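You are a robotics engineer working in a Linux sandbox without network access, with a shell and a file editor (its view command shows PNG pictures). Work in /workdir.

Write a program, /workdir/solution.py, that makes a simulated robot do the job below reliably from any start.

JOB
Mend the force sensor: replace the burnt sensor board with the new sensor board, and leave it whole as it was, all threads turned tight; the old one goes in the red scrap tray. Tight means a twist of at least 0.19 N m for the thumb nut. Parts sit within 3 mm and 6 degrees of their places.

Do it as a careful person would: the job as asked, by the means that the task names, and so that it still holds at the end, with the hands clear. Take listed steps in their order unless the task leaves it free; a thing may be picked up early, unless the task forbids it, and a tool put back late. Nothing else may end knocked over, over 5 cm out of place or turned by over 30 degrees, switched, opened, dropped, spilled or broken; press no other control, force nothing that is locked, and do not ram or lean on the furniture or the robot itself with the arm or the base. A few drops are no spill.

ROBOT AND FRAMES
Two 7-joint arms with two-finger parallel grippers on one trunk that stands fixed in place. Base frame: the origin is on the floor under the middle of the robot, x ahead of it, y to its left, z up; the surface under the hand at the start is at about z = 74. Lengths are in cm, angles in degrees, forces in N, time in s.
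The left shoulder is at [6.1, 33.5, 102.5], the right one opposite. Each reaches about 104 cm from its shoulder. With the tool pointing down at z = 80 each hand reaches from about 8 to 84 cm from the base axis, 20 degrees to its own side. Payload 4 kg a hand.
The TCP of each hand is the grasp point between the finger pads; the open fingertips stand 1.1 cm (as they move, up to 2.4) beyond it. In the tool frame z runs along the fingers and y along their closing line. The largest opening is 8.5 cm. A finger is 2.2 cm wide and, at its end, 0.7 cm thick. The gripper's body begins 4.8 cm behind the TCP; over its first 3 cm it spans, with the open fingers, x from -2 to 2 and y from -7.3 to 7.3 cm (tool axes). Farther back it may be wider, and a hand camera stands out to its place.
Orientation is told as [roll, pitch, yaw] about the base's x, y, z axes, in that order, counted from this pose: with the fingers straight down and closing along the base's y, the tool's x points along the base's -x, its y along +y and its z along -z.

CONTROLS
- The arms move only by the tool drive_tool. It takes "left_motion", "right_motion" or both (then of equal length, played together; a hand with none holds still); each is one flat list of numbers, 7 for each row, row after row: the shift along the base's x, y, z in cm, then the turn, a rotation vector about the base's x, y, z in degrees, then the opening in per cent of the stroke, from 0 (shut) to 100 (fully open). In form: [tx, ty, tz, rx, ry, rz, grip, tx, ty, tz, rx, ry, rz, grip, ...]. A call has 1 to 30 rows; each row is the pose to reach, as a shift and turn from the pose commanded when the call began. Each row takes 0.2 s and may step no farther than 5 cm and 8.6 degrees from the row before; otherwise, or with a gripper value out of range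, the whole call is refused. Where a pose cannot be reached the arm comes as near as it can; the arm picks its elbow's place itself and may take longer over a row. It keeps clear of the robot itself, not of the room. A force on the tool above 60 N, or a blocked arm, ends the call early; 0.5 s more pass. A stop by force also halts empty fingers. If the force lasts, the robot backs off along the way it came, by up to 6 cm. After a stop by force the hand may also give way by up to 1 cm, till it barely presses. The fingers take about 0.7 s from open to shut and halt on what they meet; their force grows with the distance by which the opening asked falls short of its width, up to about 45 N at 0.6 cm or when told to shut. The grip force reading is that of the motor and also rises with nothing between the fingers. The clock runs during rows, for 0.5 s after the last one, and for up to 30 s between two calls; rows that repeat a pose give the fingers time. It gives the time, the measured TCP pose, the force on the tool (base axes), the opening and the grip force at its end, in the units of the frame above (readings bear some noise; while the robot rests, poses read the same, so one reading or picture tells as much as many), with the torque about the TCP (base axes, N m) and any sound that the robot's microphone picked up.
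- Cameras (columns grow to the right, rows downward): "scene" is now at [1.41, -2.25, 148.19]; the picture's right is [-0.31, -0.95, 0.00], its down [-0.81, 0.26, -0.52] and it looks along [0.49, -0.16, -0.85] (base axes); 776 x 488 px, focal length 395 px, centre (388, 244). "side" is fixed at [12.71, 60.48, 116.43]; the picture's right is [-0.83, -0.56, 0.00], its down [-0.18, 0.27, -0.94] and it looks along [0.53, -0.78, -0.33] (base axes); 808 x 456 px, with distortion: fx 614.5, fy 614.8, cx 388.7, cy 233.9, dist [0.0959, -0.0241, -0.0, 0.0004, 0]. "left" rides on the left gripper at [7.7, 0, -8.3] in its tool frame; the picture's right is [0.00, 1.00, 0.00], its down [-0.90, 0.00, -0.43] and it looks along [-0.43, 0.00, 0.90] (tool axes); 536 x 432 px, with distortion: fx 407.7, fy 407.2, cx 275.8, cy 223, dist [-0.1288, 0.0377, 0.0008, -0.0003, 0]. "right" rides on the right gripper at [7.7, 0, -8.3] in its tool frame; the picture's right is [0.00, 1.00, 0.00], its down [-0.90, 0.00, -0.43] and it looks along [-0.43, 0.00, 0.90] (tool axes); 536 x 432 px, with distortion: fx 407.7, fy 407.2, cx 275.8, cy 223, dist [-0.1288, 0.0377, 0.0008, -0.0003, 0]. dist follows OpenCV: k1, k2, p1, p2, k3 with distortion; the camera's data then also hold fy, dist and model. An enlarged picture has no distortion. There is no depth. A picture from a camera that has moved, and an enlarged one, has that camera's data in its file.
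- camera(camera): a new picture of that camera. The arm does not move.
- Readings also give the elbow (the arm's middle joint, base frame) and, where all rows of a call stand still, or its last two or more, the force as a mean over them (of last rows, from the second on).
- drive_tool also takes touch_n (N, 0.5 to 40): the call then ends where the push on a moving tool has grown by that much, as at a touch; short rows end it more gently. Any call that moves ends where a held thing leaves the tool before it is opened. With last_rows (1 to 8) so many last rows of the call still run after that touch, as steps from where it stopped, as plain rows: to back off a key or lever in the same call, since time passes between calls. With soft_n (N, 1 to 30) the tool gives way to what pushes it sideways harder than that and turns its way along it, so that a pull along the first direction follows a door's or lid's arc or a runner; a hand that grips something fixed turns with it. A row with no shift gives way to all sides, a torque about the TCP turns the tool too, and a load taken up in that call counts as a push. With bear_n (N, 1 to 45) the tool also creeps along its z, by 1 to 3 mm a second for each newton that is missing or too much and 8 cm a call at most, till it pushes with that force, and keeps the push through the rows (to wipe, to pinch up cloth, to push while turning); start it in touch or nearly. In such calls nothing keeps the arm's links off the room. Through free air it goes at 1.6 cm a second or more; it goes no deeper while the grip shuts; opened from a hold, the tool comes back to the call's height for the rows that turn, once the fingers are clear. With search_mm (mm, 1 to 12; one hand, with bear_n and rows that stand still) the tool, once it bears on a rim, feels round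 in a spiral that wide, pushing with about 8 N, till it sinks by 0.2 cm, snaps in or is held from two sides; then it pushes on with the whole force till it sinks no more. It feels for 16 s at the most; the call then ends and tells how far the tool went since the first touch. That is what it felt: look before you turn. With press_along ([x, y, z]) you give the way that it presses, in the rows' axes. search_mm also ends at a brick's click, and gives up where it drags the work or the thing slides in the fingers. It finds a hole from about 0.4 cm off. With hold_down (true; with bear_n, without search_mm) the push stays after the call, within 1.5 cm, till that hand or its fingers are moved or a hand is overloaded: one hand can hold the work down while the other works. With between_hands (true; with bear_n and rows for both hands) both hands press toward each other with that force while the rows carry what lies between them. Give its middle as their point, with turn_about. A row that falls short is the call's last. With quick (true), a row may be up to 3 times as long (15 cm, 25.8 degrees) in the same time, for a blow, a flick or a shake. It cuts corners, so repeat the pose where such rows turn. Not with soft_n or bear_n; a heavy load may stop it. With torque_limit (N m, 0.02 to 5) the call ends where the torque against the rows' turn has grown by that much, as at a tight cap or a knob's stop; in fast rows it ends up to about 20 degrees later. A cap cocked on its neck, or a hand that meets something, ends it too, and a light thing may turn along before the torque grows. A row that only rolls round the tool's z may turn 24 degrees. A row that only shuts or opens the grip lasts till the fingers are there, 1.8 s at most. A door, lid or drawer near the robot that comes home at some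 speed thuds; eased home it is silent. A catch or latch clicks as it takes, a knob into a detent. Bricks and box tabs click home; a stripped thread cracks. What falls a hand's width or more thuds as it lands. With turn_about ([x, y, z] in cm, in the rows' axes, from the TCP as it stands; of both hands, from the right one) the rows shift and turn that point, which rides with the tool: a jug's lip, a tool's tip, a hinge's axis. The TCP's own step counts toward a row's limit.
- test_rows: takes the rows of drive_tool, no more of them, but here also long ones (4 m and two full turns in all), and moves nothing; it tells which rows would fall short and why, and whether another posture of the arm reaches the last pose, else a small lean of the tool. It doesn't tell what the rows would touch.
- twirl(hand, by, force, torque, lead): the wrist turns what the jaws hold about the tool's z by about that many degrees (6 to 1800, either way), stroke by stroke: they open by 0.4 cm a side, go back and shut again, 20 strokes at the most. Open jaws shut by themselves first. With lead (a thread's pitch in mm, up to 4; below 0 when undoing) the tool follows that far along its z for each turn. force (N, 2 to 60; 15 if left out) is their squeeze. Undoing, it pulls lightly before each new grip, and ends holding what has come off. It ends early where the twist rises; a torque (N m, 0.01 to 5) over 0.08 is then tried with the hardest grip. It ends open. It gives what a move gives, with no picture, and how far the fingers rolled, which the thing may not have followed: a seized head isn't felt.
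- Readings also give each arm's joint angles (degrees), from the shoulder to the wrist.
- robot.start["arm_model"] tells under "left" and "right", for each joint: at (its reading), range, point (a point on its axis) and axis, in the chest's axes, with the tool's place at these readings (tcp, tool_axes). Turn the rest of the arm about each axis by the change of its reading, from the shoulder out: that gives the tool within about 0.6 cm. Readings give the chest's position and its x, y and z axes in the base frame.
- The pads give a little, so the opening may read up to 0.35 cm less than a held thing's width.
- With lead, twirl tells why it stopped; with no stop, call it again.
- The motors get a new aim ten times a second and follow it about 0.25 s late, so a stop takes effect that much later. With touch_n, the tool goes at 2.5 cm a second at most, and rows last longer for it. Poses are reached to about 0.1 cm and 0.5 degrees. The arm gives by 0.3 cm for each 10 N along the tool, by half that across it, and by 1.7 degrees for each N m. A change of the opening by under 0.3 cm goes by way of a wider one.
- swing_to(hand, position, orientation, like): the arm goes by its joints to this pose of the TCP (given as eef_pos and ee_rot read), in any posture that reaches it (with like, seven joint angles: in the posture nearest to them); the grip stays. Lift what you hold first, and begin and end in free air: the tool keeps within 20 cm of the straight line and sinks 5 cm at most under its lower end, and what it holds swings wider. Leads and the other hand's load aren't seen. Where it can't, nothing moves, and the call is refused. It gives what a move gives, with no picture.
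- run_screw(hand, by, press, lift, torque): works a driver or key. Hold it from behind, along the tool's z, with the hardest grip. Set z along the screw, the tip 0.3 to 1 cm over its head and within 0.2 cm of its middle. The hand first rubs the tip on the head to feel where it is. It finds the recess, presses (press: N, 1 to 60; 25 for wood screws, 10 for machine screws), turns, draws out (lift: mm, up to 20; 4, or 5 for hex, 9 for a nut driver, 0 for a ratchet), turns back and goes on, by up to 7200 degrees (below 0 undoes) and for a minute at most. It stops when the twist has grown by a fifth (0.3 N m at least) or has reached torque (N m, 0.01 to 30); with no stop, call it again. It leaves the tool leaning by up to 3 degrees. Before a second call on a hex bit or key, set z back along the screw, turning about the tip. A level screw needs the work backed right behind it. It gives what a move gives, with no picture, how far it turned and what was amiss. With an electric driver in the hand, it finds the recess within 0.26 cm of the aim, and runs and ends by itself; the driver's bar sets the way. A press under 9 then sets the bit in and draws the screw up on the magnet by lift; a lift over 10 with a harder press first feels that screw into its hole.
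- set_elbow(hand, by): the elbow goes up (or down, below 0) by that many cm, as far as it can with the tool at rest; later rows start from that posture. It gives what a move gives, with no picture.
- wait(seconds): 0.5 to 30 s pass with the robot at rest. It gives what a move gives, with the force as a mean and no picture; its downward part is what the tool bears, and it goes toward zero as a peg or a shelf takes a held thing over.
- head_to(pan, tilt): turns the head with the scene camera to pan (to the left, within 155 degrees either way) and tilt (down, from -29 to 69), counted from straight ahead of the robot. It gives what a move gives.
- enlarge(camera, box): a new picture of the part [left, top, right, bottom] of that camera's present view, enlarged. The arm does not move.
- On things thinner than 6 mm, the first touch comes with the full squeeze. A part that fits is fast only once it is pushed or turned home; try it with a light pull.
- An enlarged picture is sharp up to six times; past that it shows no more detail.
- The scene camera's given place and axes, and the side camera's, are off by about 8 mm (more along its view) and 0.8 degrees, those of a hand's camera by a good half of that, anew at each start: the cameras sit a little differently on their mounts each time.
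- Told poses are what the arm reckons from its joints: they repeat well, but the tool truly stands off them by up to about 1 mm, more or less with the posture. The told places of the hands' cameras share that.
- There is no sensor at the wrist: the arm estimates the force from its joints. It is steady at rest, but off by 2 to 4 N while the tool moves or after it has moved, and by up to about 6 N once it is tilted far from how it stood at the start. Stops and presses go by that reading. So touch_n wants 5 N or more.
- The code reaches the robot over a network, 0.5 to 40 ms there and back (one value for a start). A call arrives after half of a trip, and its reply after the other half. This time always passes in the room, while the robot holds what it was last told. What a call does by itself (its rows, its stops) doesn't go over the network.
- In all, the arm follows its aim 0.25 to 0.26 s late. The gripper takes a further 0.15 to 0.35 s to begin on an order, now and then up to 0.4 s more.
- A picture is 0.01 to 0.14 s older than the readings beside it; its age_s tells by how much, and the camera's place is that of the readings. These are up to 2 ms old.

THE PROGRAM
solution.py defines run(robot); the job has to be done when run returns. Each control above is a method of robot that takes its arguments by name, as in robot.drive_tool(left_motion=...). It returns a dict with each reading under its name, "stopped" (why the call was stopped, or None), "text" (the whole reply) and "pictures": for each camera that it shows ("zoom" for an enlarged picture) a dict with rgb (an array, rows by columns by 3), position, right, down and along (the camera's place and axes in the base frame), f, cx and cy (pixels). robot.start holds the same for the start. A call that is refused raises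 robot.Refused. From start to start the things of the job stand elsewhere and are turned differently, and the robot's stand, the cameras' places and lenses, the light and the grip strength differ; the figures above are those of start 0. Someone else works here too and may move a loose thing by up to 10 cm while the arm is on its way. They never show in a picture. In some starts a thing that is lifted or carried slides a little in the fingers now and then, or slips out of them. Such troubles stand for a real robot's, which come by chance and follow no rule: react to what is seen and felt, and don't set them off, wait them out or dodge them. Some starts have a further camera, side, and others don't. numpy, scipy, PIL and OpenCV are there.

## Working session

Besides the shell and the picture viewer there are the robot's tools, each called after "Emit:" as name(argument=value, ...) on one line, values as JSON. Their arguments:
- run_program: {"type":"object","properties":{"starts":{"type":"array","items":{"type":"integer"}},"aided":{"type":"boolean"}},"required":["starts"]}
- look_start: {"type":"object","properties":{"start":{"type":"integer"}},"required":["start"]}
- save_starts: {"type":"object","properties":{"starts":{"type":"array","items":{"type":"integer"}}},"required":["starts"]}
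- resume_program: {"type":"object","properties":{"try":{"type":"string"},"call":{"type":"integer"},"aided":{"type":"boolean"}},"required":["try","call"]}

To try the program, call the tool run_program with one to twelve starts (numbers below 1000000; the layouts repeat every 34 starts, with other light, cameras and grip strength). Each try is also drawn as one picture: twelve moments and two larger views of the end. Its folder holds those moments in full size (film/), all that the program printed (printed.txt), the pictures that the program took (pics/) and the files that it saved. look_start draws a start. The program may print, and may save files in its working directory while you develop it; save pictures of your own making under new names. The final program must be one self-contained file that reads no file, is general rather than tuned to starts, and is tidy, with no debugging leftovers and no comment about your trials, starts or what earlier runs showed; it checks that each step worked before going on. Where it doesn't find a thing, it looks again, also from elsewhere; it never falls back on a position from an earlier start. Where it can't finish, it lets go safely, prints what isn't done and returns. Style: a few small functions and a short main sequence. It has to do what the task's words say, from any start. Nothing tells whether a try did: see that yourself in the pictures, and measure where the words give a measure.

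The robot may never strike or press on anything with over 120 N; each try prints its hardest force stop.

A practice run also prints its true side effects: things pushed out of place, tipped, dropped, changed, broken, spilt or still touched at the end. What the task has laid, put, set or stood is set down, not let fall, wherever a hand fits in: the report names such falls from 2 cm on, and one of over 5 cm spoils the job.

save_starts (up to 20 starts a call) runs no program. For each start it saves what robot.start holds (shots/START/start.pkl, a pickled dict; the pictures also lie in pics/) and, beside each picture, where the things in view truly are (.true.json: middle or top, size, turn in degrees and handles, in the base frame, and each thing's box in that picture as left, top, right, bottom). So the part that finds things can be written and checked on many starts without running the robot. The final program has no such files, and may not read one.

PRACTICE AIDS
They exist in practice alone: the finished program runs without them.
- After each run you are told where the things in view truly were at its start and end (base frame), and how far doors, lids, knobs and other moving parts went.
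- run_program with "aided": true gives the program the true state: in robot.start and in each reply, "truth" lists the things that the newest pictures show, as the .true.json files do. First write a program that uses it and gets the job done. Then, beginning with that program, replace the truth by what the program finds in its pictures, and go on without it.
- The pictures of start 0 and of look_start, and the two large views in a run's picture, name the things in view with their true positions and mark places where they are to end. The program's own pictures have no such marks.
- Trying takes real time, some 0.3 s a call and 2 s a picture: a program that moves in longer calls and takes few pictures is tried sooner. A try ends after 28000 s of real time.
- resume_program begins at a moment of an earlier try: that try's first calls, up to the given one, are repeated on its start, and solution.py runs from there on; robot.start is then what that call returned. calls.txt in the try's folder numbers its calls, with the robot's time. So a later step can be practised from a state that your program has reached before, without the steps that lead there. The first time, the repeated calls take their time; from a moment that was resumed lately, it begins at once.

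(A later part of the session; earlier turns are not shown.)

```bash
cd /workdir && cat dev/p3_arm.py
```

```text
# ---------------------------------------------------------------- the arms

class Setback(Exception):
    """A step did not work."""


REACH = 72.8
WRIST_TO_TCP = 31.0
REST_JOINTS = [-24, 5, 0, 107, 0, 69, 114]


class Arm:
    def __init__(self, robot, side):
        self.robot, self.side = robot, side
        self.sign = 1 if side == "left" else -1
        self.shoulder = np.array([6.0, 33.0 * self.sign, 102.5])
        self.rest = pose(36, 46 * self.sign, 102, 90 * self.sign)
        self.mount = np.eye(4)
        self.opening = 8.5
        self.load, self.held = None, None
        self.read(robot.start)

    def read(self, reply):
        roll, pitch, yaw = reply[self.side + "_ee_rot"]
        self.pose = self.aim = pose(*reply[self.side + "_eef_pos"], yaw, pitch) @ pose(roll=roll)
        self.width = reply[self.side + "_width"]
        self.joints = np.array(reply[self.side + "_joint angles"])
        self.wrist = -self.sign * self.joints[6]
        return reply

    def wrist_angle(self, hand):
        """About how far the last joint is from the middle of its range in that pose."""
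        x, y = hand[:2, 3] - self.shoulder[:2]
        return wrap(yaw_of(hand) - np.degrees(np.arctan2(y, x)) - 180)

    def with_wrist(self, hand, angle):
        return hand @ pose(yaw=angle - self.wrist_angle(hand))

    def handy(self, place, wrist=0):
        """That pose or the same turned end for end, whichever brings the wrist nearer to that angle."""
        return min(place, place @ pose(yaw=180), key=lambda p: abs(self.wrist_angle(p) - wrist))

    def stretch(self, hand):
        """By how much that pose is out of reach."""
        return norm(moved(hand, (0, 0, WRIST_TO_TCP)) - self.shoulder) - REACH

    def crossing(self, points):
        """By how many degrees these points lie too far across the robot's chest."""
        return np.degrees(np.arctan2(self.sign * (self.shoulder[1] - points[..., 1]), points[..., 0] - self.shoulder[0])) - 50

    def reachable(self, hand):
        """That pose, leaning as far as is needed to reach it."""
        axis = np.cross(hand[:3, 3] - self.shoulder, (0, 0, 1))
        lean, hand = Rotation.from_rotvec(0.5 * axis / norm(axis), degrees=True).as_matrix(), hand.copy()
        while self.stretch(hand) > 0 and tilt_of(hand) < 35:
            hand[:3, :3] = lean @ hand[:3, :3]
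        return hand

    def drive(self, rows, **options):
        """Play rows of (pose, opening); tells whether a touch ended them."""
        motion, last = [], np.zeros(3)
        for hand, self.opening in rows:
            turn = Rotation.from_matrix(hand[:3, :3] @ self.aim[:3, :3].T).as_rotvec(degrees=True)
            last = min(turn, turn * (1 - 360 / max(norm(turn), 1e-9)), key=lambda t: norm(t - last))
            motion += [*(hand[:3, 3] - self.aim[:3, 3]), *last, min(100 * self.opening / 8.5, 100)]
        reply = self.read(self.robot.drive_tool(**{self.side + "_motion": [float(v) for v in motion]}, **options))
        if not reply["stopped"] and "bear_n" not in options:
            self.aim = between(hand, self.pose, np.clip(25 * norm(hand[:3, 3] - self.pose[:3, 3]) ** 2, 0.2, 1))
        touched = "touch_n" in options and "as much as was asked" in (reply["stopped"] or "")
        if self.load and self.width < self.load.width - 0.6:
            raise Setback(f"the {self.load.name} slipped out of the fingers")
        if reply["stopped"] and not touched:
            raise Setback(reply["stopped"])
        return touched

    def coordinates(self, hand):
        """The arguments of leaning(), with a yaw that has its break where the wrist's range ends."""
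        axis = np.array([-hand[1, 2], hand[0, 2]])
        lean, wrist = tilt_of(hand) * axis / max(norm(axis), 1e-9), self.wrist_angle(hand)
        yaw = yaw_of(leaning(0, 0, 0, 0, *-lean) @ hand)
        return np.array([*hand[:3, 3], wrist + (yaw - wrist) % 360, *lean])

    def go(self, *targets, step=4.0, **options):
        """Move through the poses in straight lines, `step` cm a row; tells whether a touch ended the move."""
        for _ in range(8):
            path, start = [], self.coordinates(self.aim)
            start[3] += 360 * round((self.wrist - self.wrist_angle(self.aim)) / 360)
            for end in map(self.coordinates, targets):
                count = np.ceil(max(norm(end[:3] - start[:3]) / step, np.abs(end[3:] - start[3:]).sum() / 8.4, 1))
                path += [leaning(*c) for c in np.linspace(start, end, int(count) + 1)[1:]]
                start, targets = end, targets[len(path) <= 30:]
            touched = self.drive([(hand, self.opening) for hand in path[:30]], **options)
            if touched or not targets:
                return touched
        raise Setback(f"the {self.side} arm does not get where it should")

    def travel(self, target, height):
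        """Go up to that height, across, and down to the target."""
        close = apart(self.pose, target) < 1.5 and norm(self.pose[:3, :3] - target[:3, :3]) < 0.25
        ends = [] if close else [p for p in (self.pose, target) if p[2, 3] < height - 0.5]
        self.go(*[self.reachable(at_height(p, height)) for p in ends], self.reachable(target))

    def retire(self, height):
        """Go out of the way, and into a plain posture."""
        if norm(self.pose - self.rest) > 1:
            self.travel(self.rest, height)
        if np.abs(self.joints - REST_JOINTS).max() > 30:
            with suppress(self.robot.Refused):
                self.read(self.robot.swing_to(hand=self.side, position=self.rest[:3, 3].tolist(),
                                              orientation=[0, 0, 90 * self.sign], like=REST_JOINTS))

    def feel(self, target, step=0.15, force=6):
        """Move until something bars the way twice at the same place; gives the distance that is left."""
        left = np.inf
        for _ in range(5):
            touched = self.go(target, step=step, touch_n=force)
            before, left = left, norm(target[:3, 3] - self.pose[:3, 3])
            if not touched or left < 0.55 or before - left < 0.15:
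                break
            step = min(step, 0.15)
        return left if touched or left > 1 else 0

    def set_opening(self, opening):
        if abs(opening - self.opening) > 0.05:
            self.drive([(self.aim, opening)])

    def grip(self, thing, place):
        self.set_opening(0)
        if not thing.width - 0.45 < self.width < thing.width + 0.25:
            self.set_opening(thing.width + 1.2)
            raise Setback(f"the fingers missed the {thing.name}")
        self.load, self.held = thing, inv(self.pose) @ place

    def release(self):
        self.load = None
        self.set_opening(self.width + 0.8)

    def look(self):
        """A picture of the hand's camera, with the fingers struck out."""
        view = View(self.robot.camera(camera=self.side)["pictures"][self.side], self.mount)
        for side in (1, -1):
            for ranges in ([(-1.35, 1.35), (-0.2, 1.8), (-0.2, 4)], [(-2, 2), (-0.3, 5), (3.6, 6)]):
                corners = [(x, side * (self.width / 2 + y), z - fingertip(self.width)) for x, y, z in product(*ranges)]
                view.hide(moved(self.pose, corners))
        return view

    def survey(self, place, height):
        """Pictures of a place from several sides."""
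        place, views, self.opening = self.handy(upright(place)), [], 8.5
        way = -np.copysign(1, self.wrist_angle(place))
        for turn, x, y, z in ((170, 1, 0, 0), (90, -1, 0, 4), (0, 1, 3.5, 0), (0, 1, -3.5, 0)):
            self.travel(at_height(place, height + z) @ pose(yaw=way * turn) @ pose(x, y), height)
            views.append(self.look())
        return views

    def calibrate(self, solids, place, height):
        """Find how the camera truly sits from several views of the sensor; gives the sensor's pose."""
        views, seeds = self.survey(place, height), []
        for view in views:
            rough = (candidates(view, SENSOR_MARKS, place[2, 3], place, least=0.2) + [place])[0]
            ray = moved(rough, (0, 0, 7)) - view.eye
            starts = [pose(*(rough[:3, 3] + ray * error / ray[2]), yaw_of(place)) for error in (-2, -1, 0, 1, 2)]
            seeds.append(best_fit([view], solids, starts, (3, 3, 1, 30, 1, 1))[0])
        place, share = fit(views, solids, place, FLAT, MOUNT_ERROR, (60, 16, 10, 10, 7, 5, 3, 2, 2), seeds)
        if share < 0.65:
            raise Setback("the hand's pictures do not agree with each other")
        self.mount = views[0].mount
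        return place

    def measure_load(self):
        """See how the load lies between the fingers; tells whether it was made out."""
        view, best = self.look(), 0.45
        x, z = self.held[0, 3], self.held[2, 3]
        play = (0.05, 0.03, 0.5, 0, 0, 0) if self.load in NUTS else (1, 0.03, 0.5, 0.5, 10, 0.3)
        for pitch, along, down in product((0, -1, 1), (0, -1, 1), (0, 1)):
            guess = self.pose @ pose(x + 0.6 * along * play[0], 0, z - down * play[2], 0, pitch * play[4])
            place, share = fit([view], self.load.solids, guess, play)
            if share > best:
                best, self.held = share, inv(self.pose) @ place
            if best > 0.65:
                break
        return best > 0.45

    def stroke(self, hand, degrees, opening):
        """Open round a nut, wind the wrist back, close to that opening and turn the nut along its thread."""
        self.set_opening(3.5)
        self.roll(-degrees / 2 - self.wrist)
        self.drive([(pose(*hand[:3, 3], yaw_of(self.aim)), 3.5)] * 2)
        self.set_opening(opening)
        if not 2.2 < self.width < 2.8:
            raise Setback("the fingers missed a thumb nut")
        self.roll(degrees, PITCH * degrees / 360)

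    def roll(self, degrees, rise=0.0):
        shares = np.linspace(0, 1, int(abs(degrees) / 23) + 2)[1:]
        self.drive([(self.aim @ pose(z=rise * s, yaw=degrees * s), self.opening) for s in shares])

    def pulls_free(self):
        """Pull lightly at what is gripped; tells whether it came along."""
        start = self.pose
        for _ in range(2):
            self.go(pose(z=0.9) @ start, step=0.15, touch_n=7)
            if not 0.2 < self.pose[2, 3] - start[2, 3] < 0.6:
                break
        return self.pose[2, 3] - start[2, 3] > 0.6


def clearance(hand, opening, points):
    """The least distance from the fingers, the gripper's body and the camera to the points; below 0 within them."""
    (x, y, z), half, tip = moved(inv(hand), points).T, opening / 2, fingertip(opening)
    boxes = [(0, 1.1, half + 0.35, 0.35, -tip), (0, 0.9, half + 0.7, 0.65, 0.4 - tip), (0, 2, 0, half + 3.1, 3.6 - tip),
             (0, 2, 0, 6.6, 6 - tip), (0, 3.8, 0, 3.8, 6.5), (-7.7, 2, 0, 2, 6.2)]
    return min(np.max([np.abs(x - box_x) - a, np.abs(np.abs(y) - box_y) - b, bottom - z], 0).min()
               for box_x, a, box_y, b, bottom in boxes)
```

```bash
cd /workdir && head -c 29000 dev/p4_job.py
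```

```text
# ---------------------------------------------------------------- the bench

Grasp = namedtuple("Grasp", "cost hand opening")
Push = namedtuple("Push", "cost hand way length")
HOPELESS = 40
RUN_UP = 3
STROKE = 250
TIGHT = 0.3


class Bench:
    """What is known of the table and the things on it, and the ways to handle them."""

    def __init__(self, robot):
        self.robot = robot
        self.arms = [Arm(robot, "right"), Arm(robot, "left")]
        self.arm = self.fitter = self.arms[0]
        self.table = 74.0
        self.sensor = None
        self.parts = list(OLD_PARTS)
        self.places = {}
        self.open_space = None  # On the MAP: the distance to the table's edge and to things that are not of the job.
        self.first_overview = None
        self.head_mount = np.eye(4)
        self.wary = False  # After a setback the part in question may lie anyhow.

    @property
    def cruise(self):
        """A height of the TCP at which a load passes over the sensor."""
        return self.table + 14.3

    def travel(self, target):
        self.arm.travel(target, self.cruise)

    def carry(self, target):
        """Take the load to the target just above the table, and higher only past what stands in the way."""
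        arm, low = self.arm, self.table + 4 - self.arm.held[2, 3]
        if apart(arm.aim, target) < 1.5 or max(tilt_of(arm.aim), tilt_of(target)) > 25:
            return self.travel(target)
        ends = [arm.aim, target]
        ends[1:1] = [pose(-12) @ end for end in ends if arm.load not in NUTS and apart(end, self.sensor) < 2]
        line = np.vstack([np.linspace(a, b, 50) for a, b in pairwise(map(arm.coordinates, ends))])
        tight = line[at_cells(self.room([]), line) < (5.5 if arm.load in NUTS else 6.5)]
        corners = [(line[0], low), (line[-1], low)]
        if len(tight):
            corners[1:1] = [(tight[0], low), (tight[0], self.cruise), (tight[-1], self.cruise), (tight[-1], low)]
            corners = corners[2 * np.allclose(tight[0], line[0]):6 - 2 * np.allclose(tight[-1], line[-1])]
        arm.go(*[arm.reachable(at_height(leaning(*c), z)) for c, z in corners], arm.reachable(target), step=3)

    def use(self, arm):
        """Go on with that arm, with the other one out of the way."""
        if arm is not self.arm:
            self.arm.retire(self.cruise)
            self.arm = arm

    def carrier(self, thing):
        """The arm that takes a thing to where it belongs."""
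        return min(self.arms, key=lambda arm: arm.stretch(self.places[TRAY])) if thing in (BURNT, TRAY) else self.fitter

    def arm_for(self, thing, place):
        return min(self.arms, key=lambda arm: self.plan_grasp(arm, thing, place).cost + 6 * (arm is not self.carrier(thing)))

    def sensor_bulk(self):
        """The sensor's solids, with the bare lengths of the studs."""
        studs = [Solid("silver", 0, 0, 0.45, z - 1, z, x) for x in STUDS for z in np.arange(STUD_TOP, level_of(self.parts), -1)]
        return studs + sensor_solids(self.parts)

    def on_sensor(self, thing, place):
        return apart(place, self.sensor) < 9 and lowest_of(thing, place) > self.table + 1.8

    def others(self, thing):
        """The bodies and poses of the other loose things."""
        return [(other.solids[-1], place) for other, place in self.places.items() if other is not thing]

    def surroundings(self, thing):
        return [(solid, self.sensor) for solid in self.sensor_bulk()] + self.others(thing)

    def obstacles(self, thing):
        return np.vstack([moved(place, hull_points(solid)) for solid, place in self.surroundings(thing)])

    def room(self, bodies):
        """For each cell of the MAP, how far it is from the sensor, from these bodies and from what else is in the way."""
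        return np.min([self.open_space] + [outside(*body, MAP) for body in [(HOUSING.solids[-1], self.sensor), *bodies]], 0)

    # ------------------------------------------------------------ finding things

    def overview(self):
        view = View(self.robot.camera(camera="scene")["pictures"]["scene"], self.head_mount)
        view.keep_to_table()
        return view

    def hide_likes(self, view, thing):
        """Strike the sensor out of a picture, and whatever else might be taken for that thing."""
        for solid, place in self.surroundings(thing):
            if place is self.sensor or alike(thing.solids[-1].colour, solid):
                view.hide(moved(place, hull_points(solid)))
        return view

    def look_round(self):
        """Find the sensor and the tray with the head's camera, and note what else stands on the table."""
        for arm in self.arms:
            arm.retire(self.cruise)
        for pan, tilt in ((0, 54), (25, 48), (-25, 48)):
            self.robot.head_to(pan=pan, tilt=tilt)
            view = self.first_overview = self.overview()
            sensors = candidates(view, SENSOR_MARKS, self.table, least=0.2)
            trays = candidates(view, TRAY.solids, self.table)
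            if sensors and trays:
                break
        else:
            raise Setback("the sensor or the scrap tray is nowhere to be seen")
        self.sensor, self.places = sensors[0], {TRAY: trays[0]}
        self.places.update(zip([BOARD], candidates(view, BOARD.solids[-1:], self.table)))
        self.fitter = min(self.arms, key=lambda arm: arm.stretch(self.sensor))
        foreign = (sum(view.colours[colour] for colour in ("table", "green", "red")) == 0).astype(np.uint8)
        for solid in self.sensor_bulk():
            view.hide(moved(self.sensor, hull_points(solid._replace(r=solid.r + 1.5))), foreign)
        view.clear &= 1 - cv2.morphologyEx(foreign, cv2.MORPH_OPEN, np.ones((5, 5), np.uint8))
        self.open_space = spacing(view.from_above(1.0, self.table))

    def measure_up(self):
        """Feel the table's height, and measure the sensor's place and the hands' cameras against each other."""
        self.use(self.fitter)
        self.feel_table()
        rough = sensor = at_height(self.sensor, self.table)
        solids = sensor_solids(self.parts)
        for arm in sorted(self.arms, key=lambda arm: arm is self.fitter):
            self.use(arm)
            arm.opening = 8.5
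            self.travel(at_height(arm.handy(sensor), self.cruise + 5))
            view = arm.look()
            closer = candidates(view, SENSOR_MARKS, self.table, least=0.2)
            if not closer:
                raise Setback("the hand's camera does not show the sensor")
            sensor = arm.calibrate(solids, fit([view], solids, arm.handy(closer[0]))[0], self.cruise)
        self.sensor = sensor
        seen, true = (moved(inv(self.first_overview.told), moved(p, (0, 0, 7))) for p in (rough, sensor))
        self.head_mount[:3, :3] = Rotation.from_rotvec(np.cross(seen, true) / norm(seen) / norm(true)).as_matrix()
        self.open_space = spacing(self.first_overview.from_above(1.0, self.table))

    def feel_table(self):
        spot = self.free_spot(next(iter(NUTS)), [self.arm], self.sensor) @ pose(z=fingertip(3))
        self.arm.opening = 3
        self.travel(pose(z=2) @ spot)
        if not self.arm.feel(pose(z=-2) @ spot):
            raise Setback("the table is not where it should be")
        self.table = self.arm.pose[2, 3] - fingertip(3)

    def free_spot(self, thing, arms, near):
        """A bare place on the table that these arms reach, beside or in front of `near`."""
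        room = self.room(self.others(thing))
        if self.wary:
            view = self.overview()
            room = np.minimum(room, spacing(view.from_above(view.colours["table"], self.table)))
        lack = np.maximum((6 if thing in NUTS else 8) - room, 0)
        crowding = np.maximum((0 if thing in NUTS else 21) - norm(MAP - self.sensor[:2, 3], axis=2), 0)
        good = (lack < 1.5) & (MAP[..., 0] > 34) & (MAP[..., 0] < near[0, 3] + 1)
        for arm in arms:
            good &= (np.abs(norm(MAP - arm.shoulder[:2], axis=2) - 52) < 16) & (arm.crossing(MAP) < 0)
        if not good.any():
            raise Setback("there is no free place on the table")
        cost = norm(MAP - near[:2, 3], axis=2) + 20 * lack + 4 * crowding
        return arms[0].handy(pose(*MAP[good][cost[good].argmin()], self.table, yaw_of(self.sensor)))

    def recognise(self, view, thing, near, rise=0.0):
        """The pose of a thing that lies level on the table in a picture of the hand's camera, or None."""
        face, view = thing.solids[-1], self.hide_likes(deepcopy(view), thing)
        for guess in candidates(view, [face], self.table + rise, near, least=0.15 if thing in (TRAY, BURNT) else 0.3):
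            place, share = fit([view], thing.solids, guess)
            if share > 0.5 and colour_share(view, face, place) > 0.6:
                return pose(*place[:3, 3], yaw_of(guess)) if thing in NUTS else place
        return None

    def guesses(self, thing):
        """Places to look for a thing: where it was, where the head sees its like, and all round the sensor."""
        last = at_height(upright(self.places.get(thing, self.sensor)), self.table)
        if thing in self.places and not self.wary:
            yield last
        self.arm.retire(self.cruise)
        view = self.hide_likes(self.overview(), thing)
        view.clear &= self.first_overview.clear
        yield from candidates(view, thing.solids[-1:], self.table, last, least=0.15)[:3]
        yield last
        for x, y in ((6, 0), (4, -20), (4, 20), (-18, 12), (-18, -12)):
            yield pose(x, y) @ self.sensor

    def find(self, thing):
        """Look a loose thing and its neighbours up from close by, with an arm that reaches it."""
        for guess in self.guesses(thing):
            self.use(self.arm_for(thing, guess))
            self.arm.opening = 8.5
            self.travel(at_height(upright(self.plan_grasp(self.arm, thing, guess).hand), self.cruise))
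            view = self.arm.look()
            place = self.recognise(view, thing, guess)
            if place is not None:
                self.places[thing] = place
                for other in [o for o, at in self.places.items() if 0 < apart(at, place) < 10]:
                    seen = self.recognise(view, other, self.places[other])
                    self.places[other] = self.places[other] if seen is None else seen
                return place
        raise Setback(f"the {thing.name} is nowhere to be seen")

    def make_out(self, views, thing, near):
        """How a thing lies in these pictures: the pose that it would have right way up, and by how many
        quarter turns it is tipped over from that; or None."""
        body = thing.solids[-1]
        for view in views:
            view.keep_to_table()
        gains = [likeness(view, body.colour, self.surroundings(thing)) for view in views]
        cells = MAP[::2, ::2][((norm(MAP - near[:2, 3], axis=2) < 14) & (self.open_space > 0))[::2, ::2]]
        space = np.array([(x, y, self.table + z) for (x, y), z in product(cells, np.arange(0.8, 11, 0.6))])
        middle = search_pose(views, gains, body, space) if len(space) else None
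        if middle is None:
            return None
        middle = middle @ pose(z=-(body.bottom + body.top) / 2)
        share, place, tipped = self.nut_lies(views, middle) if thing in NUTS else self.plate_lies(views, thing, middle)
        return (place, tipped) if share > 0.57 else None

    def plate_lies(self, views, thing, rough):
        body, marks = thing.solids[-1:], thing.solids[:-1]
        starts = [rough @ pose(roll=roll) for roll in (0, -10, 10)]
        place, share = best_fit(views, body, starts, (0.5, 0.5, 0.3, 5, 3, 3), reaches=CLOSE)
        starts = [upright(place), at_height(upright(rough), self.table)]
        level, level_share = best_fit(views, body, starts, (0.5, 0.5, 0.3, 5, 0, 0), reaches=CLOSE)
        if level_share > share - 0.05:
            place, share = level, level_share
        return share, place, 2 * bool(marks and edge_share(views, marks, place) < 0.4)

    def nut_lies(self, views, rough):
        middle, down = moved(rough, (0, 0, 1.1)), pose(z=-1.1)
        ends = [pose(*middle, np.degrees(np.arctan2(rough[1, 2], rough[0, 2])), pitch) @ down for pitch in (-90, 90)]
        lying, lying_share = best_fit(views, [KNURL, COLLAR], ends, (0.3, 0.3, 0.3, 0, 2, 6), reaches=CLOSE)
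        place, share = fit(views, [KNURL], pose(*middle) @ down, (0.3, 0.3, 0.3, 0, 0, 0), reaches=CLOSE)
        if lying_share + (tilt_of(rough) - 45) / 300 > share:
            yaw = np.degrees(np.arctan2(-lying[1, 2], -lying[0, 2]))
            return lying_share, pose(*moved(lying, (0, 0, 1.1)), yaw) @ down, 1
        sunk = np.clip(self.table - place[2, 3], 0, COLLAR.top)
        return share, place, 2 * (edge_share(views, [raised(COLLAR, KNURL.top)], place) + sunk / 2 > 0.3)

    def find_fallen(self, thing):
        for guess in self.guesses(thing):
            for _ in range(3):
                self.use(min(self.arms, key=lambda arm: arm.stretch(guess) - 3 * (arm is self.arm)))
                above = pose(min(guess[0, 3], self.sensor[0, 3] + 5), guess[1, 3], 0, yaw_of(self.sensor))
                views = self.arm.survey(above, self.cruise + 3)
                found = self.make_out(views, thing, guess)
                if not found:
                    break
                if apart(found[0], guess) < 5:
                    self.places[thing] = found[0]
                    return found
                guess = found[0]
        raise Setback(f"the {thing.name} is nowhere to be seen")

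    def track_sensor(self, view, parts):
        """Note where a picture shows the sensor, with or without the last of these parts; tells whether it does."""
        for search, solids in product((False, True), (sensor_solids(parts), sensor_solids(parts[:-1]))):
            uppermost = [solid for solid in solids if solid.a > 1][:1]
            starts = candidates(view, uppermost, self.table, self.sensor, least=0.2) if search else []
            sensor, share = best_fit([view], solids, [self.sensor] + starts)
            if share > 0.75:
                self.sensor = self.arm.handy(sensor, self.arm.wrist_angle(self.sensor))
                return True
        return False

    def sensor_shows(self, parts):
        """Look whether the last of these parts sits in its place on the others, and whether the sensor has moved."""
        part = parts[-1]
        seat = pose(NUTS.get(part, 0), 0, level_of(parts[:-1]))
        self.use(self.fitter)
        for rise in (0, 10, 0):
            before = self.sensor
            self.travel(at_height(before @ seat, self.cruise + rise) @ pose(1))
            view = self.arm.look()
            if self.track_sensor(view, parts) and apart(before, self.sensor) < 1 and not rise:
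                break
        seat = self.sensor @ seat
        place, share = fit([view], part.solids, seat, (0.3, 0.3, 0, 3, 0, 0), reaches=CLOSE)
        return colour_share(view, part.solids[-1], seat) > 0.5 and share > 0.5 and apart(place, seat) < 0.25

    def in_tray(self, thing):
        """Look whether a thing lies on the tray's floor."""
        self.use(self.carrier(thing))
        self.travel(at_height(self.arm.handy(self.places[TRAY]), self.cruise))
        view = self.arm.look()
        tray, place = self.recognise(view, TRAY, self.places[TRAY]), self.recognise(view, thing, self.places[TRAY], TRAY_FLOOR)
        if tray is None or place is None:
            return False
        self.places[TRAY], self.places[thing] = tray, place
        return bool(np.all(np.abs(moved(inv(tray) @ place, hull_points(thing.solids[-1]))[:, :2]) < (8.3, 5.5)))

    # ------------------------------------------------------------ picking up and setting down

    def plan_grasp(self, arm, thing, place, turns=None):
        """The plainest grasp that is within reach and clear of the other things; `turns` gives a cost for each turn."""
        turns = turns or dict.fromkeys(range(0, 360, 30 if thing in NUTS else 180), 0)
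        shifts = (0, -0.4, 0.4) if thing in NUTS else (0, -1.2, 1.2, -2.4, 2.4)
        best, obstacles = Grasp(np.inf, None, None), self.obstacles(thing)
        for roll, pitch, gap, shift in product((0, -3, 3), (0, -8, 8, -16, 16), (0.6, 0.35), shifts):
            for turn, cost in turns.items():
                grasp = square_grasp(thing, place @ pose(yaw=turn) @ pose(shift), pitch, roll)
                hand, opening, wrist = grasp.hand, thing.width + 2 * gap, arm.wrist_angle(grasp.hand)
                cost += (3 * abs(shift) + 0.3 * abs(pitch) + 2 * abs(roll) + 0.6 - gap
                         + abs(wrist - arm.wrist) / 600 + abs(wrist) / 400 + max(abs(wrist) - 135, 0)
                         + 20 * max(arm.stretch(pose(z=3) @ hand), arm.crossing(hand[:3, 3]) - 2, 0))
                if cost < best.cost and clearance(hand, opening, obstacles) < 0.2:
                    cost += HOPELESS
                if cost < best.cost:
                    best = Grasp(cost, hand, opening)
            if best.cost < 1:
                break
        return best

    def pick(self, thing):
        """Find a thing that lies on the table and lift it; tells whether that worked."""
        place = self.find(thing)
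        if self.arm_for(thing, place) is not self.arm:
            place = self.find(thing)
        arm = self.arm
        grasp = self.plan_grasp(arm, thing, place)
        for _ in range(3):
            if grasp.cost > HOPELESS:
                break
            arm.opening = grasp.opening
            self.travel(pose(z=3) @ grasp.hand)
            place = self.recognise(arm.look(), thing, place)
            if place is None:
                place = self.find(thing)
            self.places[thing], before, grasp = place, grasp, self.plan_grasp(self.arm, thing, place)
            if arm is self.arm and norm(before.hand - grasp.hand) < 0.6:
                break
            arm = self.arm
        return self.take(thing, place, grasp)

    def take(self, thing, place, grasp):
        """Grip a thing and draw it straight up; tells whether the fingers got round it."""
        arm, on_studs = self.arm, self.on_sensor(thing, place)
        if grasp.cost > HOPELESS:
            return False
        arm.opening = grasp.opening
        self.travel(grasp.hand @ pose(z=2))
        if arm.feel(grasp.hand, step=0.3, force=8) > 0.25:
            return False
        arm.grip(thing, place)
        if thing in NUTS and on_studs and not arm.pulls_free():
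            arm.release()
            self.fitted(thing)
            raise Setback(f"the {thing.name} is on its thread")
        if thing in self.parts:
            self.parts.remove(thing)
        rise = max(self.table + STUD_TOP + 0.8 - lowest_of(thing, place), 1) if on_studs else 3
        if arm.feel(pose(z=rise) @ arm.aim, step=0.5, force=20) > 0.5:
            raise Setback(f"the {thing.name} is stuck")
        return True

    def set_down(self, place):
        """Lower the load until it lies at that place, and let go."""
        arm = self.arm
        hand = arm.reachable(arm.handy(place, arm.wrist / 3) @ pose(yaw=yaw_of(arm.held)) @ inv(arm.held))
        self.carry(pose(z=3.5) @ hand)
        if arm.feel(arm.reachable(pose(z=0.8) @ hand), step=0.5, force=8) > 0.6 or arm.feel(pose(z=-0.4) @ hand) > 1.4:
            raise Setback(f"something lies where the {arm.load.name} was to go")
        self.places[arm.load] = at_height(upright(arm.pose @ arm.held), place[2, 3])
        arm.release()
        arm.go(arm.reachable(pose(z=3.5) @ arm.aim))

    def park(self):
        """Put the load on a free place of the table, on the way to where it belongs."""
        thing = self.arm.load
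        carrier = self.carrier(thing)
        near = self.sensor @ pose(3 * NUTS[thing]) if thing in NUTS else pose(-5, 20 * carrier.sign) @ self.sensor
        self.set_down(self.free_spot(thing, [self.arm, carrier], near))

    def fetch(self, thing):
        """End with the thing held square on by its carrier, by way of the table if need be."""
        for _ in range(6):
            if self.wary:
                self.set_right(thing)
            if not self.pick(thing):
                self.push_clear(thing)
            elif self.arm is self.carrier(thing) and tilt_of(self.arm.held) < 2 and abs(self.arm.held[0, 3]) < 0.3:
                return
            else:
                self.park()
        raise Setback(f"no good hold on the {thing.name}")

    def line_up(self, place):
        """Hold the load at that pose over the studs, as the hand's camera shows it."""
        arm = self.arm
        self.carry(place @ pose(z=0.5 - arm.held[2, 3]))
        if not arm.measure_load() or tilt_of(arm.held) > 8 or arm.stretch(place @ inv(arm.held)) > 0.4:
            raise Setback(f"the {arm.load.name} has shifted in the fingers")
        arm.go(place @ inv(arm.held), step=0.3)

    # ------------------------------------------------------------ making good a mishap

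    def recover(self):
        """After a setback: end with empty hands that are out of the way."""
        reply = self.robot.wait(seconds=1)
        for arm in sorted(self.arms, key=lambda arm: bool(arm.load)):
            arm.read(reply)
            if arm.load:
                place = self.places[arm.load] = arm.pose @ arm.held
                if arm.width < arm.load.width - 0.6:
                    arm.load = None
                elif place[2, 3] < self.table + STUD_TOP - 0.7 and apart(place, self.sensor) < 8:
                    arm.release()
            elif 1 < arm.width and arm.opening < arm.width - 0.2:
                arm.release()
            if tilt_of(arm.pose) > 80 and not arm.load:
                arm.go(arm.pose @ pose(z=8))
            elif arm.pose[2, 3] < self.cruise - 0.5:
                arm.go(arm.reachable(at_height(arm.pose, self.cruise)), step=2)
            if arm.load:
                self.arm = arm
                self.park()
            arm.retire(self.cruise)

    def set_right(self, thing):
        """Bring a thing that may have fallen to lie level on the table, right way up."""
        for _ in range(8):
            place, tipped = self.find_fallen(thing)
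            if tilt_of(place) < 5 and place[2, 3] < self.table + 0.55 and not tipped:
                self.wary = False
                return
            turns = {0: 0, 180: 25} if tipped == 1 else None
            steep = tilt_of(place) > (45 if self.on_sensor(thing, place) else 25)
            spot = place @ pose(1.2 if tipped and thing not in NUTS else 0)
            if steep or not self.take(thing, place, self.plan_grasp(self.arm, thing, spot, turns)):
                self.push_clear(thing)
            elif tipped and thing in NUTS:
                self.tip_over()
            elif tipped and max(tilt_of(place), tilt_of(self.arm.held)) < 4:
                self.turn_over()
            else:
                self.park()
        raise Setback(f"the {thing.name} does not come to lie right")

    def plan_push(self, thing, place):
        """The push that gains most room for a thing, or topples it, with the hand clear of all else."""
        body, room, obstacles = thing.solids[-1], self.room(self.others(thing)).clip(max=2), self.obstacles(thing)
        rim, pushes = moved(place, outline(body.a, body.b, body.r, body.bottom)[0]), []
        contacts = [(point, place[:3, 3] - point, 0) for point in rim[::2]]
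        if tilt_of(place) > 80:
            contacts += [(place[:3, 3] + (0, 0, 1.5), side * place[:3, 2], 1) for side in (-1, 1)]
        for (point, (x, y, _), merit), length, turn, pitch in product(contacts, (4, 8, 13), (0, 45, 90, 135), (0, 16)):
            way, height = np.array([x, y, 0]) / np.hypot(x, y), max(point[2], self.table) + 0.3 + 0.015 * pitch
            tip = self.arm.handy(pose(*(point - RUN_UP * way)[:2], height, np.degrees(np.arctan2(y, x)) + turn))
            hand = tip @ pose(pitch=pitch) @ pose(z=fingertip(0))
            gains = np.diff(at_cells(room, rim + np.arange(length + 1)[:, None, None] * way).mean(1))
            free = min(clearance(hand, 0, obstacles - step * way) for step in range(RUN_UP + length + 1))
            cost = (0.02 * length + 0.002 * pitch - merit - gains.sum() - 4 * gains.clip(max=0).sum() + 0.1 * max(self.arm.stretch(hand), 0)
                    + 3 * max(0.3 - free, 0) + 2 * (clearance(hand, 0, rim) < 0.5))
            pushes.append(Push(cost, hand, way, length))
        return min(pushes, key=lambda push: push.cost)

    def push_clear(self, thing):
        """With shut fingers, push a thing that they cannot get round off what it leans on and into the open."""
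        arm, place = self.arm, self.places[thing]
        _, hand, way, length = self.plan_push(thing, place)
        arm.opening = 0.1
        self.travel(at_height(hand, self.cruise))
        if arm.feel(arm.reachable(hand), step=0.5):
            arm.go(pose(z=0.4) @ arm.aim)
        left = arm.feel(arm.reachable(pose(*(RUN_UP + length) * way) @ arm.aim), step=0.5, force=7)
        arm.go(arm.reachable(pose(*-0.3 * way) @ at_height(arm.aim, self.cruise)), step=2)
        self.places[thing] = pose(*max(length - left, 0) * way) @ place
        self.wary |= thing in NUTS

    @property
    def front(self):
        """A place in front of the robot with room for hands that lie on their sides."""
        return pose(min(48, self.sensor[0, 3] - 13), 0, self.cruise + 4)

    def tip_over(self):
        """Set the held nut down with the hand leaning so far that it comes to lie a quarter turn on."""
        arm = self.arm
        spot = self.free_spot(arm.load, [arm], self.front)
        arm.held = pose(*moved(arm.held, (0, 0, 1.1)), 0, -68) @ pose(z=-1.3)
        self.set_down(pose(*spot[:3, 3], 80 * arm.sign))

    def turn_over(self):
        """Pass the held plate to the other hand, face to face, which lays it down the other way up."""
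        giver, taker, thing = self.arm, self.arms[self.arm is self.arms[0]], self.arm.load
        meeting = self.front @ pose(yaw=-90 * giver.sign, pitch=-90)
        self.carry(upright(meeting))
        giver.go(meeting)
        if norm(giver.pose - meeting) > 0.5:
            raise Setback("the hands do not get to where they are to meet")
        x, _, z = moved(giver.held, (0, 0, thing.height / 2))
        place = giver.pose @ pose(x, 0, z, 180, 180) @ pose(z=-thing.height / 2)
        _, hand, taker.opening = square_grasp(thing, place @ pose(np.copysign(2.45, x) - x))
        taker.go(upright(hand @ pose(z=25)), hand @ pose(z=8))
        if norm(taker.pose - hand @ pose(z=8)) > 0.5 or taker.feel(hand, step=0.5, force=8) > 0.3:
            raise Setback("the hands did not meet")
        taker.grip(thing, place)
        giver.release()
        giver.go(giver.aim @ pose(z=8))
        self.use(taker)
        taker.go(upright(taker.aim))
        self.park()

    # ------------------------------------------------------------ the steps of the job

    def fitted(self, part):
        self.parts.append(part)
        del self.places[part]

    def reach_nut(self, nut, wrist):
        """Bring the fingers round a nut on its stud, with their tips above the tool plate's boss; gives that pose."""
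        arm = self.fitter
        self.use(arm)
        hand = arm.with_wrist(self.sensor @ pose(NUTS[nut], 0, level_of(self.parts) + 1.05 + fingertip(nut.width)), wrist)
        arm.opening = 3.5
        self.travel(pose(z=2.5) @ hand)
        if arm.feel(hand, step=0.4, force=8) > 0.3:
            raise Setback(f"the fingers met something on the way to the {nut.name}")
        return hand

    def unscrew(self, nut):
        arm, hand = self.fitter, self.reach_nut(nut, -STROKE / 2)
        for _ in range(2 * THREAD_DEGREES // STROKE):
            arm.stroke(hand, STROKE + 10, 0)
            if arm.pulls_free():
                arm.load, arm.held = nut, pose(z=self.table + STUD_TOP - 0.1 - hand[2, 3])
                self.parts.remove(nut)
                return
        raise Setback(f"the {nut.name} does not come off")

    def take_off(self, part):
        """Take the uppermost part off the sensor and lay it on the table."""
        if part not in self.parts:
            return self.set_right(part)
        if part in NUTS:
            self.sensor_shows([other for other in self.parts if other is not part] + [part])
            self.unscrew(part)
        else:
            if not self.sensor_shows(self.parts):
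                raise Setback(f"the {part.name} is not the uppermost part")
            seat = self.sensor @ pose(z=level_of(self.parts[:-1]))
            if not self.take(part, seat, square_grasp(part, seat)):
                raise Setback(f"the fingers met something on the way to the {part.name}")
        self.park()

    def scrap(self, thing):
        """Lay a thing in the scrap tray."""
        self.find(TRAY)
        if apart(self.places[thing], self.places[TRAY]) < 15 and self.in_tray(thing):
            return
        self.fetch(thing)
        self.carry(at_hei
```

```bash
cd /workdir && tail -c +29001 dev/p4_job.py; cat build.sh; cat dev/log.py
```

```text
ght(self.arm.handy(self.places[TRAY]), self.table + 7))
        view = self.arm.look()
        view.hide(moved(self.arm.pose @ self.arm.held, hull_points(thing.solids[-1]._replace(r=3.2))))
        tray = self.recognise(view, TRAY, self.places[TRAY])
        if tray is None:
            raise Setback("the scrap tray is no longer where it was")
        self.places[TRAY] = tray
        self.set_down(tray @ pose(z=TRAY_FLOOR))
        if not self.in_tray(thing):
            raise Setback(f"the {thing.name} is not seen in the tray")

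    def put_on(self, part):
        """Slide a plate down the studs onto the stack."""
        if not (self.wary and self.sensor_shows(self.parts + [part])):
            self.fetch(part)
            arm, seat = self.arm, self.sensor @ pose(z=level_of(self.parts))
            for x, y in ((0, 0), (0, 0), (0.15, 0), (-0.15, 0), (0, 0.15), (0, -0.15)):
                self.line_up(self.sensor @ pose(x, y, STUD_TOP + 0.4))
                if arm.feel(self.sensor @ pose(x, y, STUD_TOP - 1.2) @ inv(arm.held), force=7) < 0.55:
                    break
            else:
                raise Setback(f"the {part.name} does not go onto the studs")
            arm.feel(pose(z=0.6) @ seat @ inv(arm.held), step=0.4, force=10)
            arm.feel(pose(z=-0.35) @ seat @ inv(arm.held))
            self.places[part] = seat
            arm.release()
            if not self.sensor_shows(self.parts + [part]):
                raise Setback(f"the {part.name} does not sit in its place")
        self.fitted(part)

    def start_thread(self, nut):
        """Set the held nut on its stud and turn it until it holds against a pull."""
        arm = self.arm
        for x, y in ((0, 0), (0, 0), (0.12, 0), (-0.12, 0)):
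            tip = arm.with_wrist(self.sensor @ pose(NUTS[nut], 0, STUD_TOP), STROKE / 2) @ pose(x, y)
            self.line_up(tip @ pose(z=0.4))
            arm.feel(tip @ pose(z=-0.5) @ inv(arm.held), step=0.1, force=5)
            axis = at_height(tip, (arm.pose @ arm.held)[2, 3])
            arm.drive([(axis @ pose(yaw=-STROKE * k / 30) @ inv(arm.held), 0) for k in range(30)], bear_n=5)
            if not arm.pulls_free():
                arm.release()
                return self.fitted(nut)
        raise Setback(f"the {nut.name} does not catch its thread")

    def screw_on(self, nut):
        arm = self.fitter
        if nut in self.parts:
            self.reach_nut(nut, 60)
        else:
            self.fetch(nut)
            self.start_thread(nut)
            hand = self.reach_nut(nut, arm.wrist_angle(arm.pose))
            for _ in range(THREAD_DEGREES // STROKE - 1):
                arm.stroke(hand, 10 - STROKE, 2.1)
            arm.set_opening(3.5)
            arm.roll(60 - arm.wrist)
        for _ in range(8):
            reply = arm.read(self.robot.twirl(hand=arm.side, by=720, lead=10 * PITCH, torque=TIGHT))
            arm.opening = arm.width
            if "torque" in (reply["stopped"] or "") and abs(reply["fingers rolled"]) < 15:
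                break
        else:
            raise Setback(f"the {nut.name} does not get tight")
        if not self.sensor_shows(self.parts):
            raise Setback(f"the {nut.name} does not sit on the tool plate")


def square_grasp(thing, place, pitch=0.0, roll=0.0):
    """The grasp across a thing's width, with the fingertips a little above its underside."""
    tip = (0.6 if thing in NUTS else 0.22) + 0.02 * abs(pitch) + 0.05 * abs(roll)
    return Grasp(0, place @ pose(0, 0, tip, 0, pitch, roll) @ pose(z=fingertip(thing.width)), thing.width + 1.2)


# ---------------------------------------------------------------- the job

def attempt(bench, step, *args, tries=10):
    """Do a step, beginning anew after a setback; tells whether it worked in the end."""
    for count in range(tries):
        try:
            bench.wary = count > 0
            if bench.wary:
                bench.recover()
            step(*args)
            return True
        except (Setback, bench.robot.Refused) as setback:
            print("Setback:", setback)
    return False


def run(robot):
    bench = Bench(robot)
    steps = [("find the sensor and the scrap tray", bench.look_round), ("measure the sensor's place", bench.measure_up)]
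    steps += [(f"take off the {part.name}", bench.take_off, part) for part in (*NUTS, COVER, SEAL, CROSS, SPACER, BURNT)]
    steps += [(f"lay the {BURNT.name} in the scrap tray", bench.scrap, BURNT)]
    steps += [(f"put on the {part.name}", bench.put_on, part) for part in (BOARD, SPACER, CROSS, SEAL, COVER)]
    steps += [(f"screw the {nut.name} tight", bench.screw_on, nut) for nut in NUTS]
    for done, (_, *step) in enumerate(steps):
        if not attempt(bench, *step):
            attempt(bench, bench.recover, tries=2)
            print("Not done:", "; ".join(name for name, *_ in steps[done:]))
            break
    else:
        print("The force sensor is mended.")
    attempt(bench, bench.arm.retire, bench.cruise, tries=2)
#!/bin/bash
cd /workdir; cat dev/p1_head.py dev/p2_vision.py dev/p3_arm.py dev/p4_job.py > solution.py
for f in "$@"; do cat dev/$f.py >> solution.py; done
python3 -m py_compile solution.py && wc -l solution.py


# ---- DEV LOGGING
import time as _time
_L=open('log.txt','w',buffering=1); _S={'t':0,'n':0,'truth':None}
np.set_printoptions(precision=2,suppress=True,linewidth=200)
def _six(M): return np.r_[M[:3,3],Rotation.from_matrix(M[:3,:3]).as_euler('yxz',degrees=True)[[2,0,1]]]
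def _f(v):
    if isinstance(v,np.ndarray) and v.shape==(4,4): return str(_six(v))
    if isinstance(v,Thing): return v.name
    if isinstance(v,Grasp): return f'G({v.cost:.1f} {_six(v.hand)} {v.opening:.1f})'
    if isinstance(v,Solid): return 's'
    if isinstance(v,(list,tuple)): return '['+','.join(_f(x) for x in v[:4])+']'
    if isinstance(v,(float,np.floating)): return f'{v:.2f}'
    if isinstance(v,Arm): return v.side
    if isinstance(v,(View,Bench)): return ''
    return str(v)
def _log(*a): print(f"{_S['t']:6.1f} #{_S['n']}",*a,file=_L)
def _wrap(owner,name,pre=False,extra=None):
    fn=getattr(owner,name) if owner else globals()[name]
    def w(*a,**k):
        if pre: _log('>>',name,*map(_f,a))
        r=fn(*a,**k)
        if not pre: _log('  ',name,*map(_f,a[:3]),'->',_f(r),extra(*a) if extra else '')
        return r
    if owner: setattr(owner,name,w)
    else: globals()[name]=w
def _tr(name):
    return [(t['centre'],t['yaw'],t['tilt']) for t in _S['truth'] or [] if name[-8:] in t['name'] and 'centre' in t and ('board' not in name or name==t['name'])]
for _n in 'look_round measure_up take_off scrap put_on screw_on recover pick set_down line_up start_thread unscrew push_clear set_right find_fallen tip_over turn_over park fetch'.split(): _wrap(Bench,_n,True)
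_wrap(Bench,'recognise',extra=lambda b,v,t,*a:_tr(t.name)); _wrap(Bench,'sensor_shows'); _wrap(Bench,'take',True); _wrap(Bench,'in_tray'); _wrap(Bench,'plan_push'); _wrap(Bench,'track_sensor',extra=lambda b,*a:_six(b.sensor))
_wrap(Bench,'make_out',extra=lambda b,v,t,*a:_tr(t.name)); _wrap(Bench,'feel_table',extra=lambda b:b.table)
_wrap(Arm,'measure_load',extra=lambda a:f'{_six(a.held)} world {_six(a.pose@a.held)} {_tr(a.load.name)}'); _wrap(Arm,'calibrate',extra=lambda a,*_:_six(a.mount)); _wrap(Arm,'pulls_free')
_wrap(None,'fit'); _wrap(None,'colour_share'); _wrap(None,'candidates')
_print=print
def print(*a,**k):
    if 'file' not in k: _log('!!',*a); a=(f"{_S['t']:.0f}s #{_S['n']}",*[str(x)[:110] for x in a])
    _print(*a,**k)
class _R:
    def __init__(s,r): s.r=r; s.start=r.start; s.Refused=r.Refused
    def __getattr__(s,n):
        def call(**k):
            r=getattr(s.r,n)(**k); _S['n']+=1; _S['t']=r.get('time_s',_S['t'])
            if r.get('truth'): _S['truth']=r['truth']
            h=k.get('hand') or ('left' if 'left_motion' in k else 'right' if 'right_motion' in k else None)
            ex=[l for l in r['text'].split('\n') if not l.startswith(('left_','right_','time_s','chest','head','left joints','right joints'))]
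            ex=['TOUCH' if 'as much as was asked' in l else l for l in ex]
            if h: _log('     ',n[:5],h[0],len(k.get(h+'_motion',[]))//7,{a:b for a,b in k.items() if 'motion' not in a and a!='hand'} or '',r[h+'_eef_pos'],r[h+'_ee_rot'],'w',r[h+'_width'],r[h+'_finger_force'],'F',r[h+'_force'],'j',[round(r[h+'_joint angles'][i]) for i in(2,3,6)],*ex)
            else: _log('     ',n,k,*(ex if n=='wait' else []))
            return r
        return call
_run=run
def run(robot):
    t=_time.time(); _run(_R(robot)); _print('real',round(_time.time()-t))
```

```bash
cd /workdir && cat ed.py t3.py ev.sh lg.sh && awk 'length>120' solution.py | wc -l && awk 'length>120{print FILENAME": "FNR": "length}' dev/p*.py; python3 -m pyflakes solution.py; ls; ls runs | tail -20
```

```text
def edit(p,*pairs):
    p='/workdir/dev/'+p; s=open(p).read()
    for a,b in pairs:
        assert s.count(a)==1,(p,a,s.count(a))
        s=s.replace(a,b)
    open(p,'w').write(s)
def swap(p,start,end,new):
    p='/workdir/dev/'+p; s=open(p).read(); i=s.index(start); j=s.index(end,i+1) if end else len(s)
    open(p,'w').write(s[:i]+new+s[j:])
exec(open('dev/tools.py').read())
def pp(run,S,parts,thing,p,places={}):
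    b=fake(run); b.sensor=pose(*S); b.parts=parts; b.places={TRAY:b.places[TRAY],**{k:pose(*v) for k,v in places.items()}}; b.arm=b.fitter
    t=time.time(); r=b.plan_push(thing,pose(*p)); print(round(r.cost,2),six(r.hand).round(1)[:4],r.way.round(1),r.length,round(time.time()-t,1),'grasp',round(b.plan_grasp(b.arm,thing,pose(*p)).cost))
pp('021_start18',(54.5,0,74,90),FULL,BOARD,(47.7,-.8,74.6,88,-.4,-12.7))
pp('021_start18',(54.5,0,74,90),FULL,BOARD,(47.1,-.4,74,88))
pp('021_start20',(69.5,-10,74,90),FULL,BOARD,(63.4,-8.4,76.9,124.5,152.6,89.9))
pp('021_start20',(69.5,-10,74,90),FULL,BOARD,(58.4,-8.4,76.9,124.5,152.6,89.9))
pp('021_start20',(69.5,-10,74,90),FULL[:3],SEAL,(65.84,-6.68,76.34,91.18,1.38,-64.24))
pp('018_start11',(64.4,0,74,90),[],BOARD,(59.27,.9,75.49,-90.81,.53,34.67))
pp('019_start21',(64.5,0,74,90),FULL[:1],SPACER,(57.4,-.1,74.9,88.3,.7,23.8),{CROSS:(54.2,2.5,74,89),COVER:(55.5,-7.9,74,97)})
pp('019_start21',(64.5,0,74,90),FULL[:5],NUT,(59,1,74.15,90))
pp('019_start21',(64.5,0,74,90),FULL[:5],NUT,(64.5,7,75,90))
#!/bin/bash
# ev.sh run from to : events only
W=${W:-150} ./lg.sh $1 ${2:-0} ${3:-99999} XXXX | grep -E "DROP|!!|make_out|plan_push|turn_over|tip_over|>> take |reach|blocked|limit" | sed -E 's/ 0\. 0\. \]/]/g; s/new b //; s/\[\] //'
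#!/bin/bash
# lg.sh run from to [pattern to drop]
awk -v a=$2 -v b=$3 '{n=substr($2,2)+0; if(n>=a&&n<=b) print}' runs/$1/log.txt | grep -Ev "${4:-camera| fit|cand|colour|find_fallen}" | sed -E -e 's/  */ /g; s/^ ?[0-9.]+ //; s/ F \[[^]]*\]//; s/([0-9]\.[0-9])[0-9]/\1/g; s/,//g; s/sensor board/b/; s/thumb //; s/measuring //' | cut -c1-${W:-130}
9
dev/p3_arm.py: 49: 126
dev/p4_job.py: 61: 125
dev/p4_job.py: 65: 128
dev/p4_job.py: 82: 122
dev/p4_job.py: 83: 124
dev/p4_job.py: 286: 127
dev/p4_job.py: 452: 140
dev/p4_job.py: 513: 122
dev/p4_job.py: 643: 121
__pycache__
build.sh
cal.py
dev
dev_v1
dev_v2
dev_v3
ed.py
ev.sh
lg.sh
mo.py
mont.py
nutcases.py
pics
runs
shots
solution.py
start0
stats.py
summ.py
t.py
t2.py
t3.py
v
019_start16
019_start18
019_start20
019_start21
019_start22
019_start24
019_start8
020_start25
020_start26
020_start8
021_start12
021_start16
021_start18
021_start20
022_start18
023_start18
024_start16
024_start18
024_start20
024_start3
python3.13: No module named pyflakes
```

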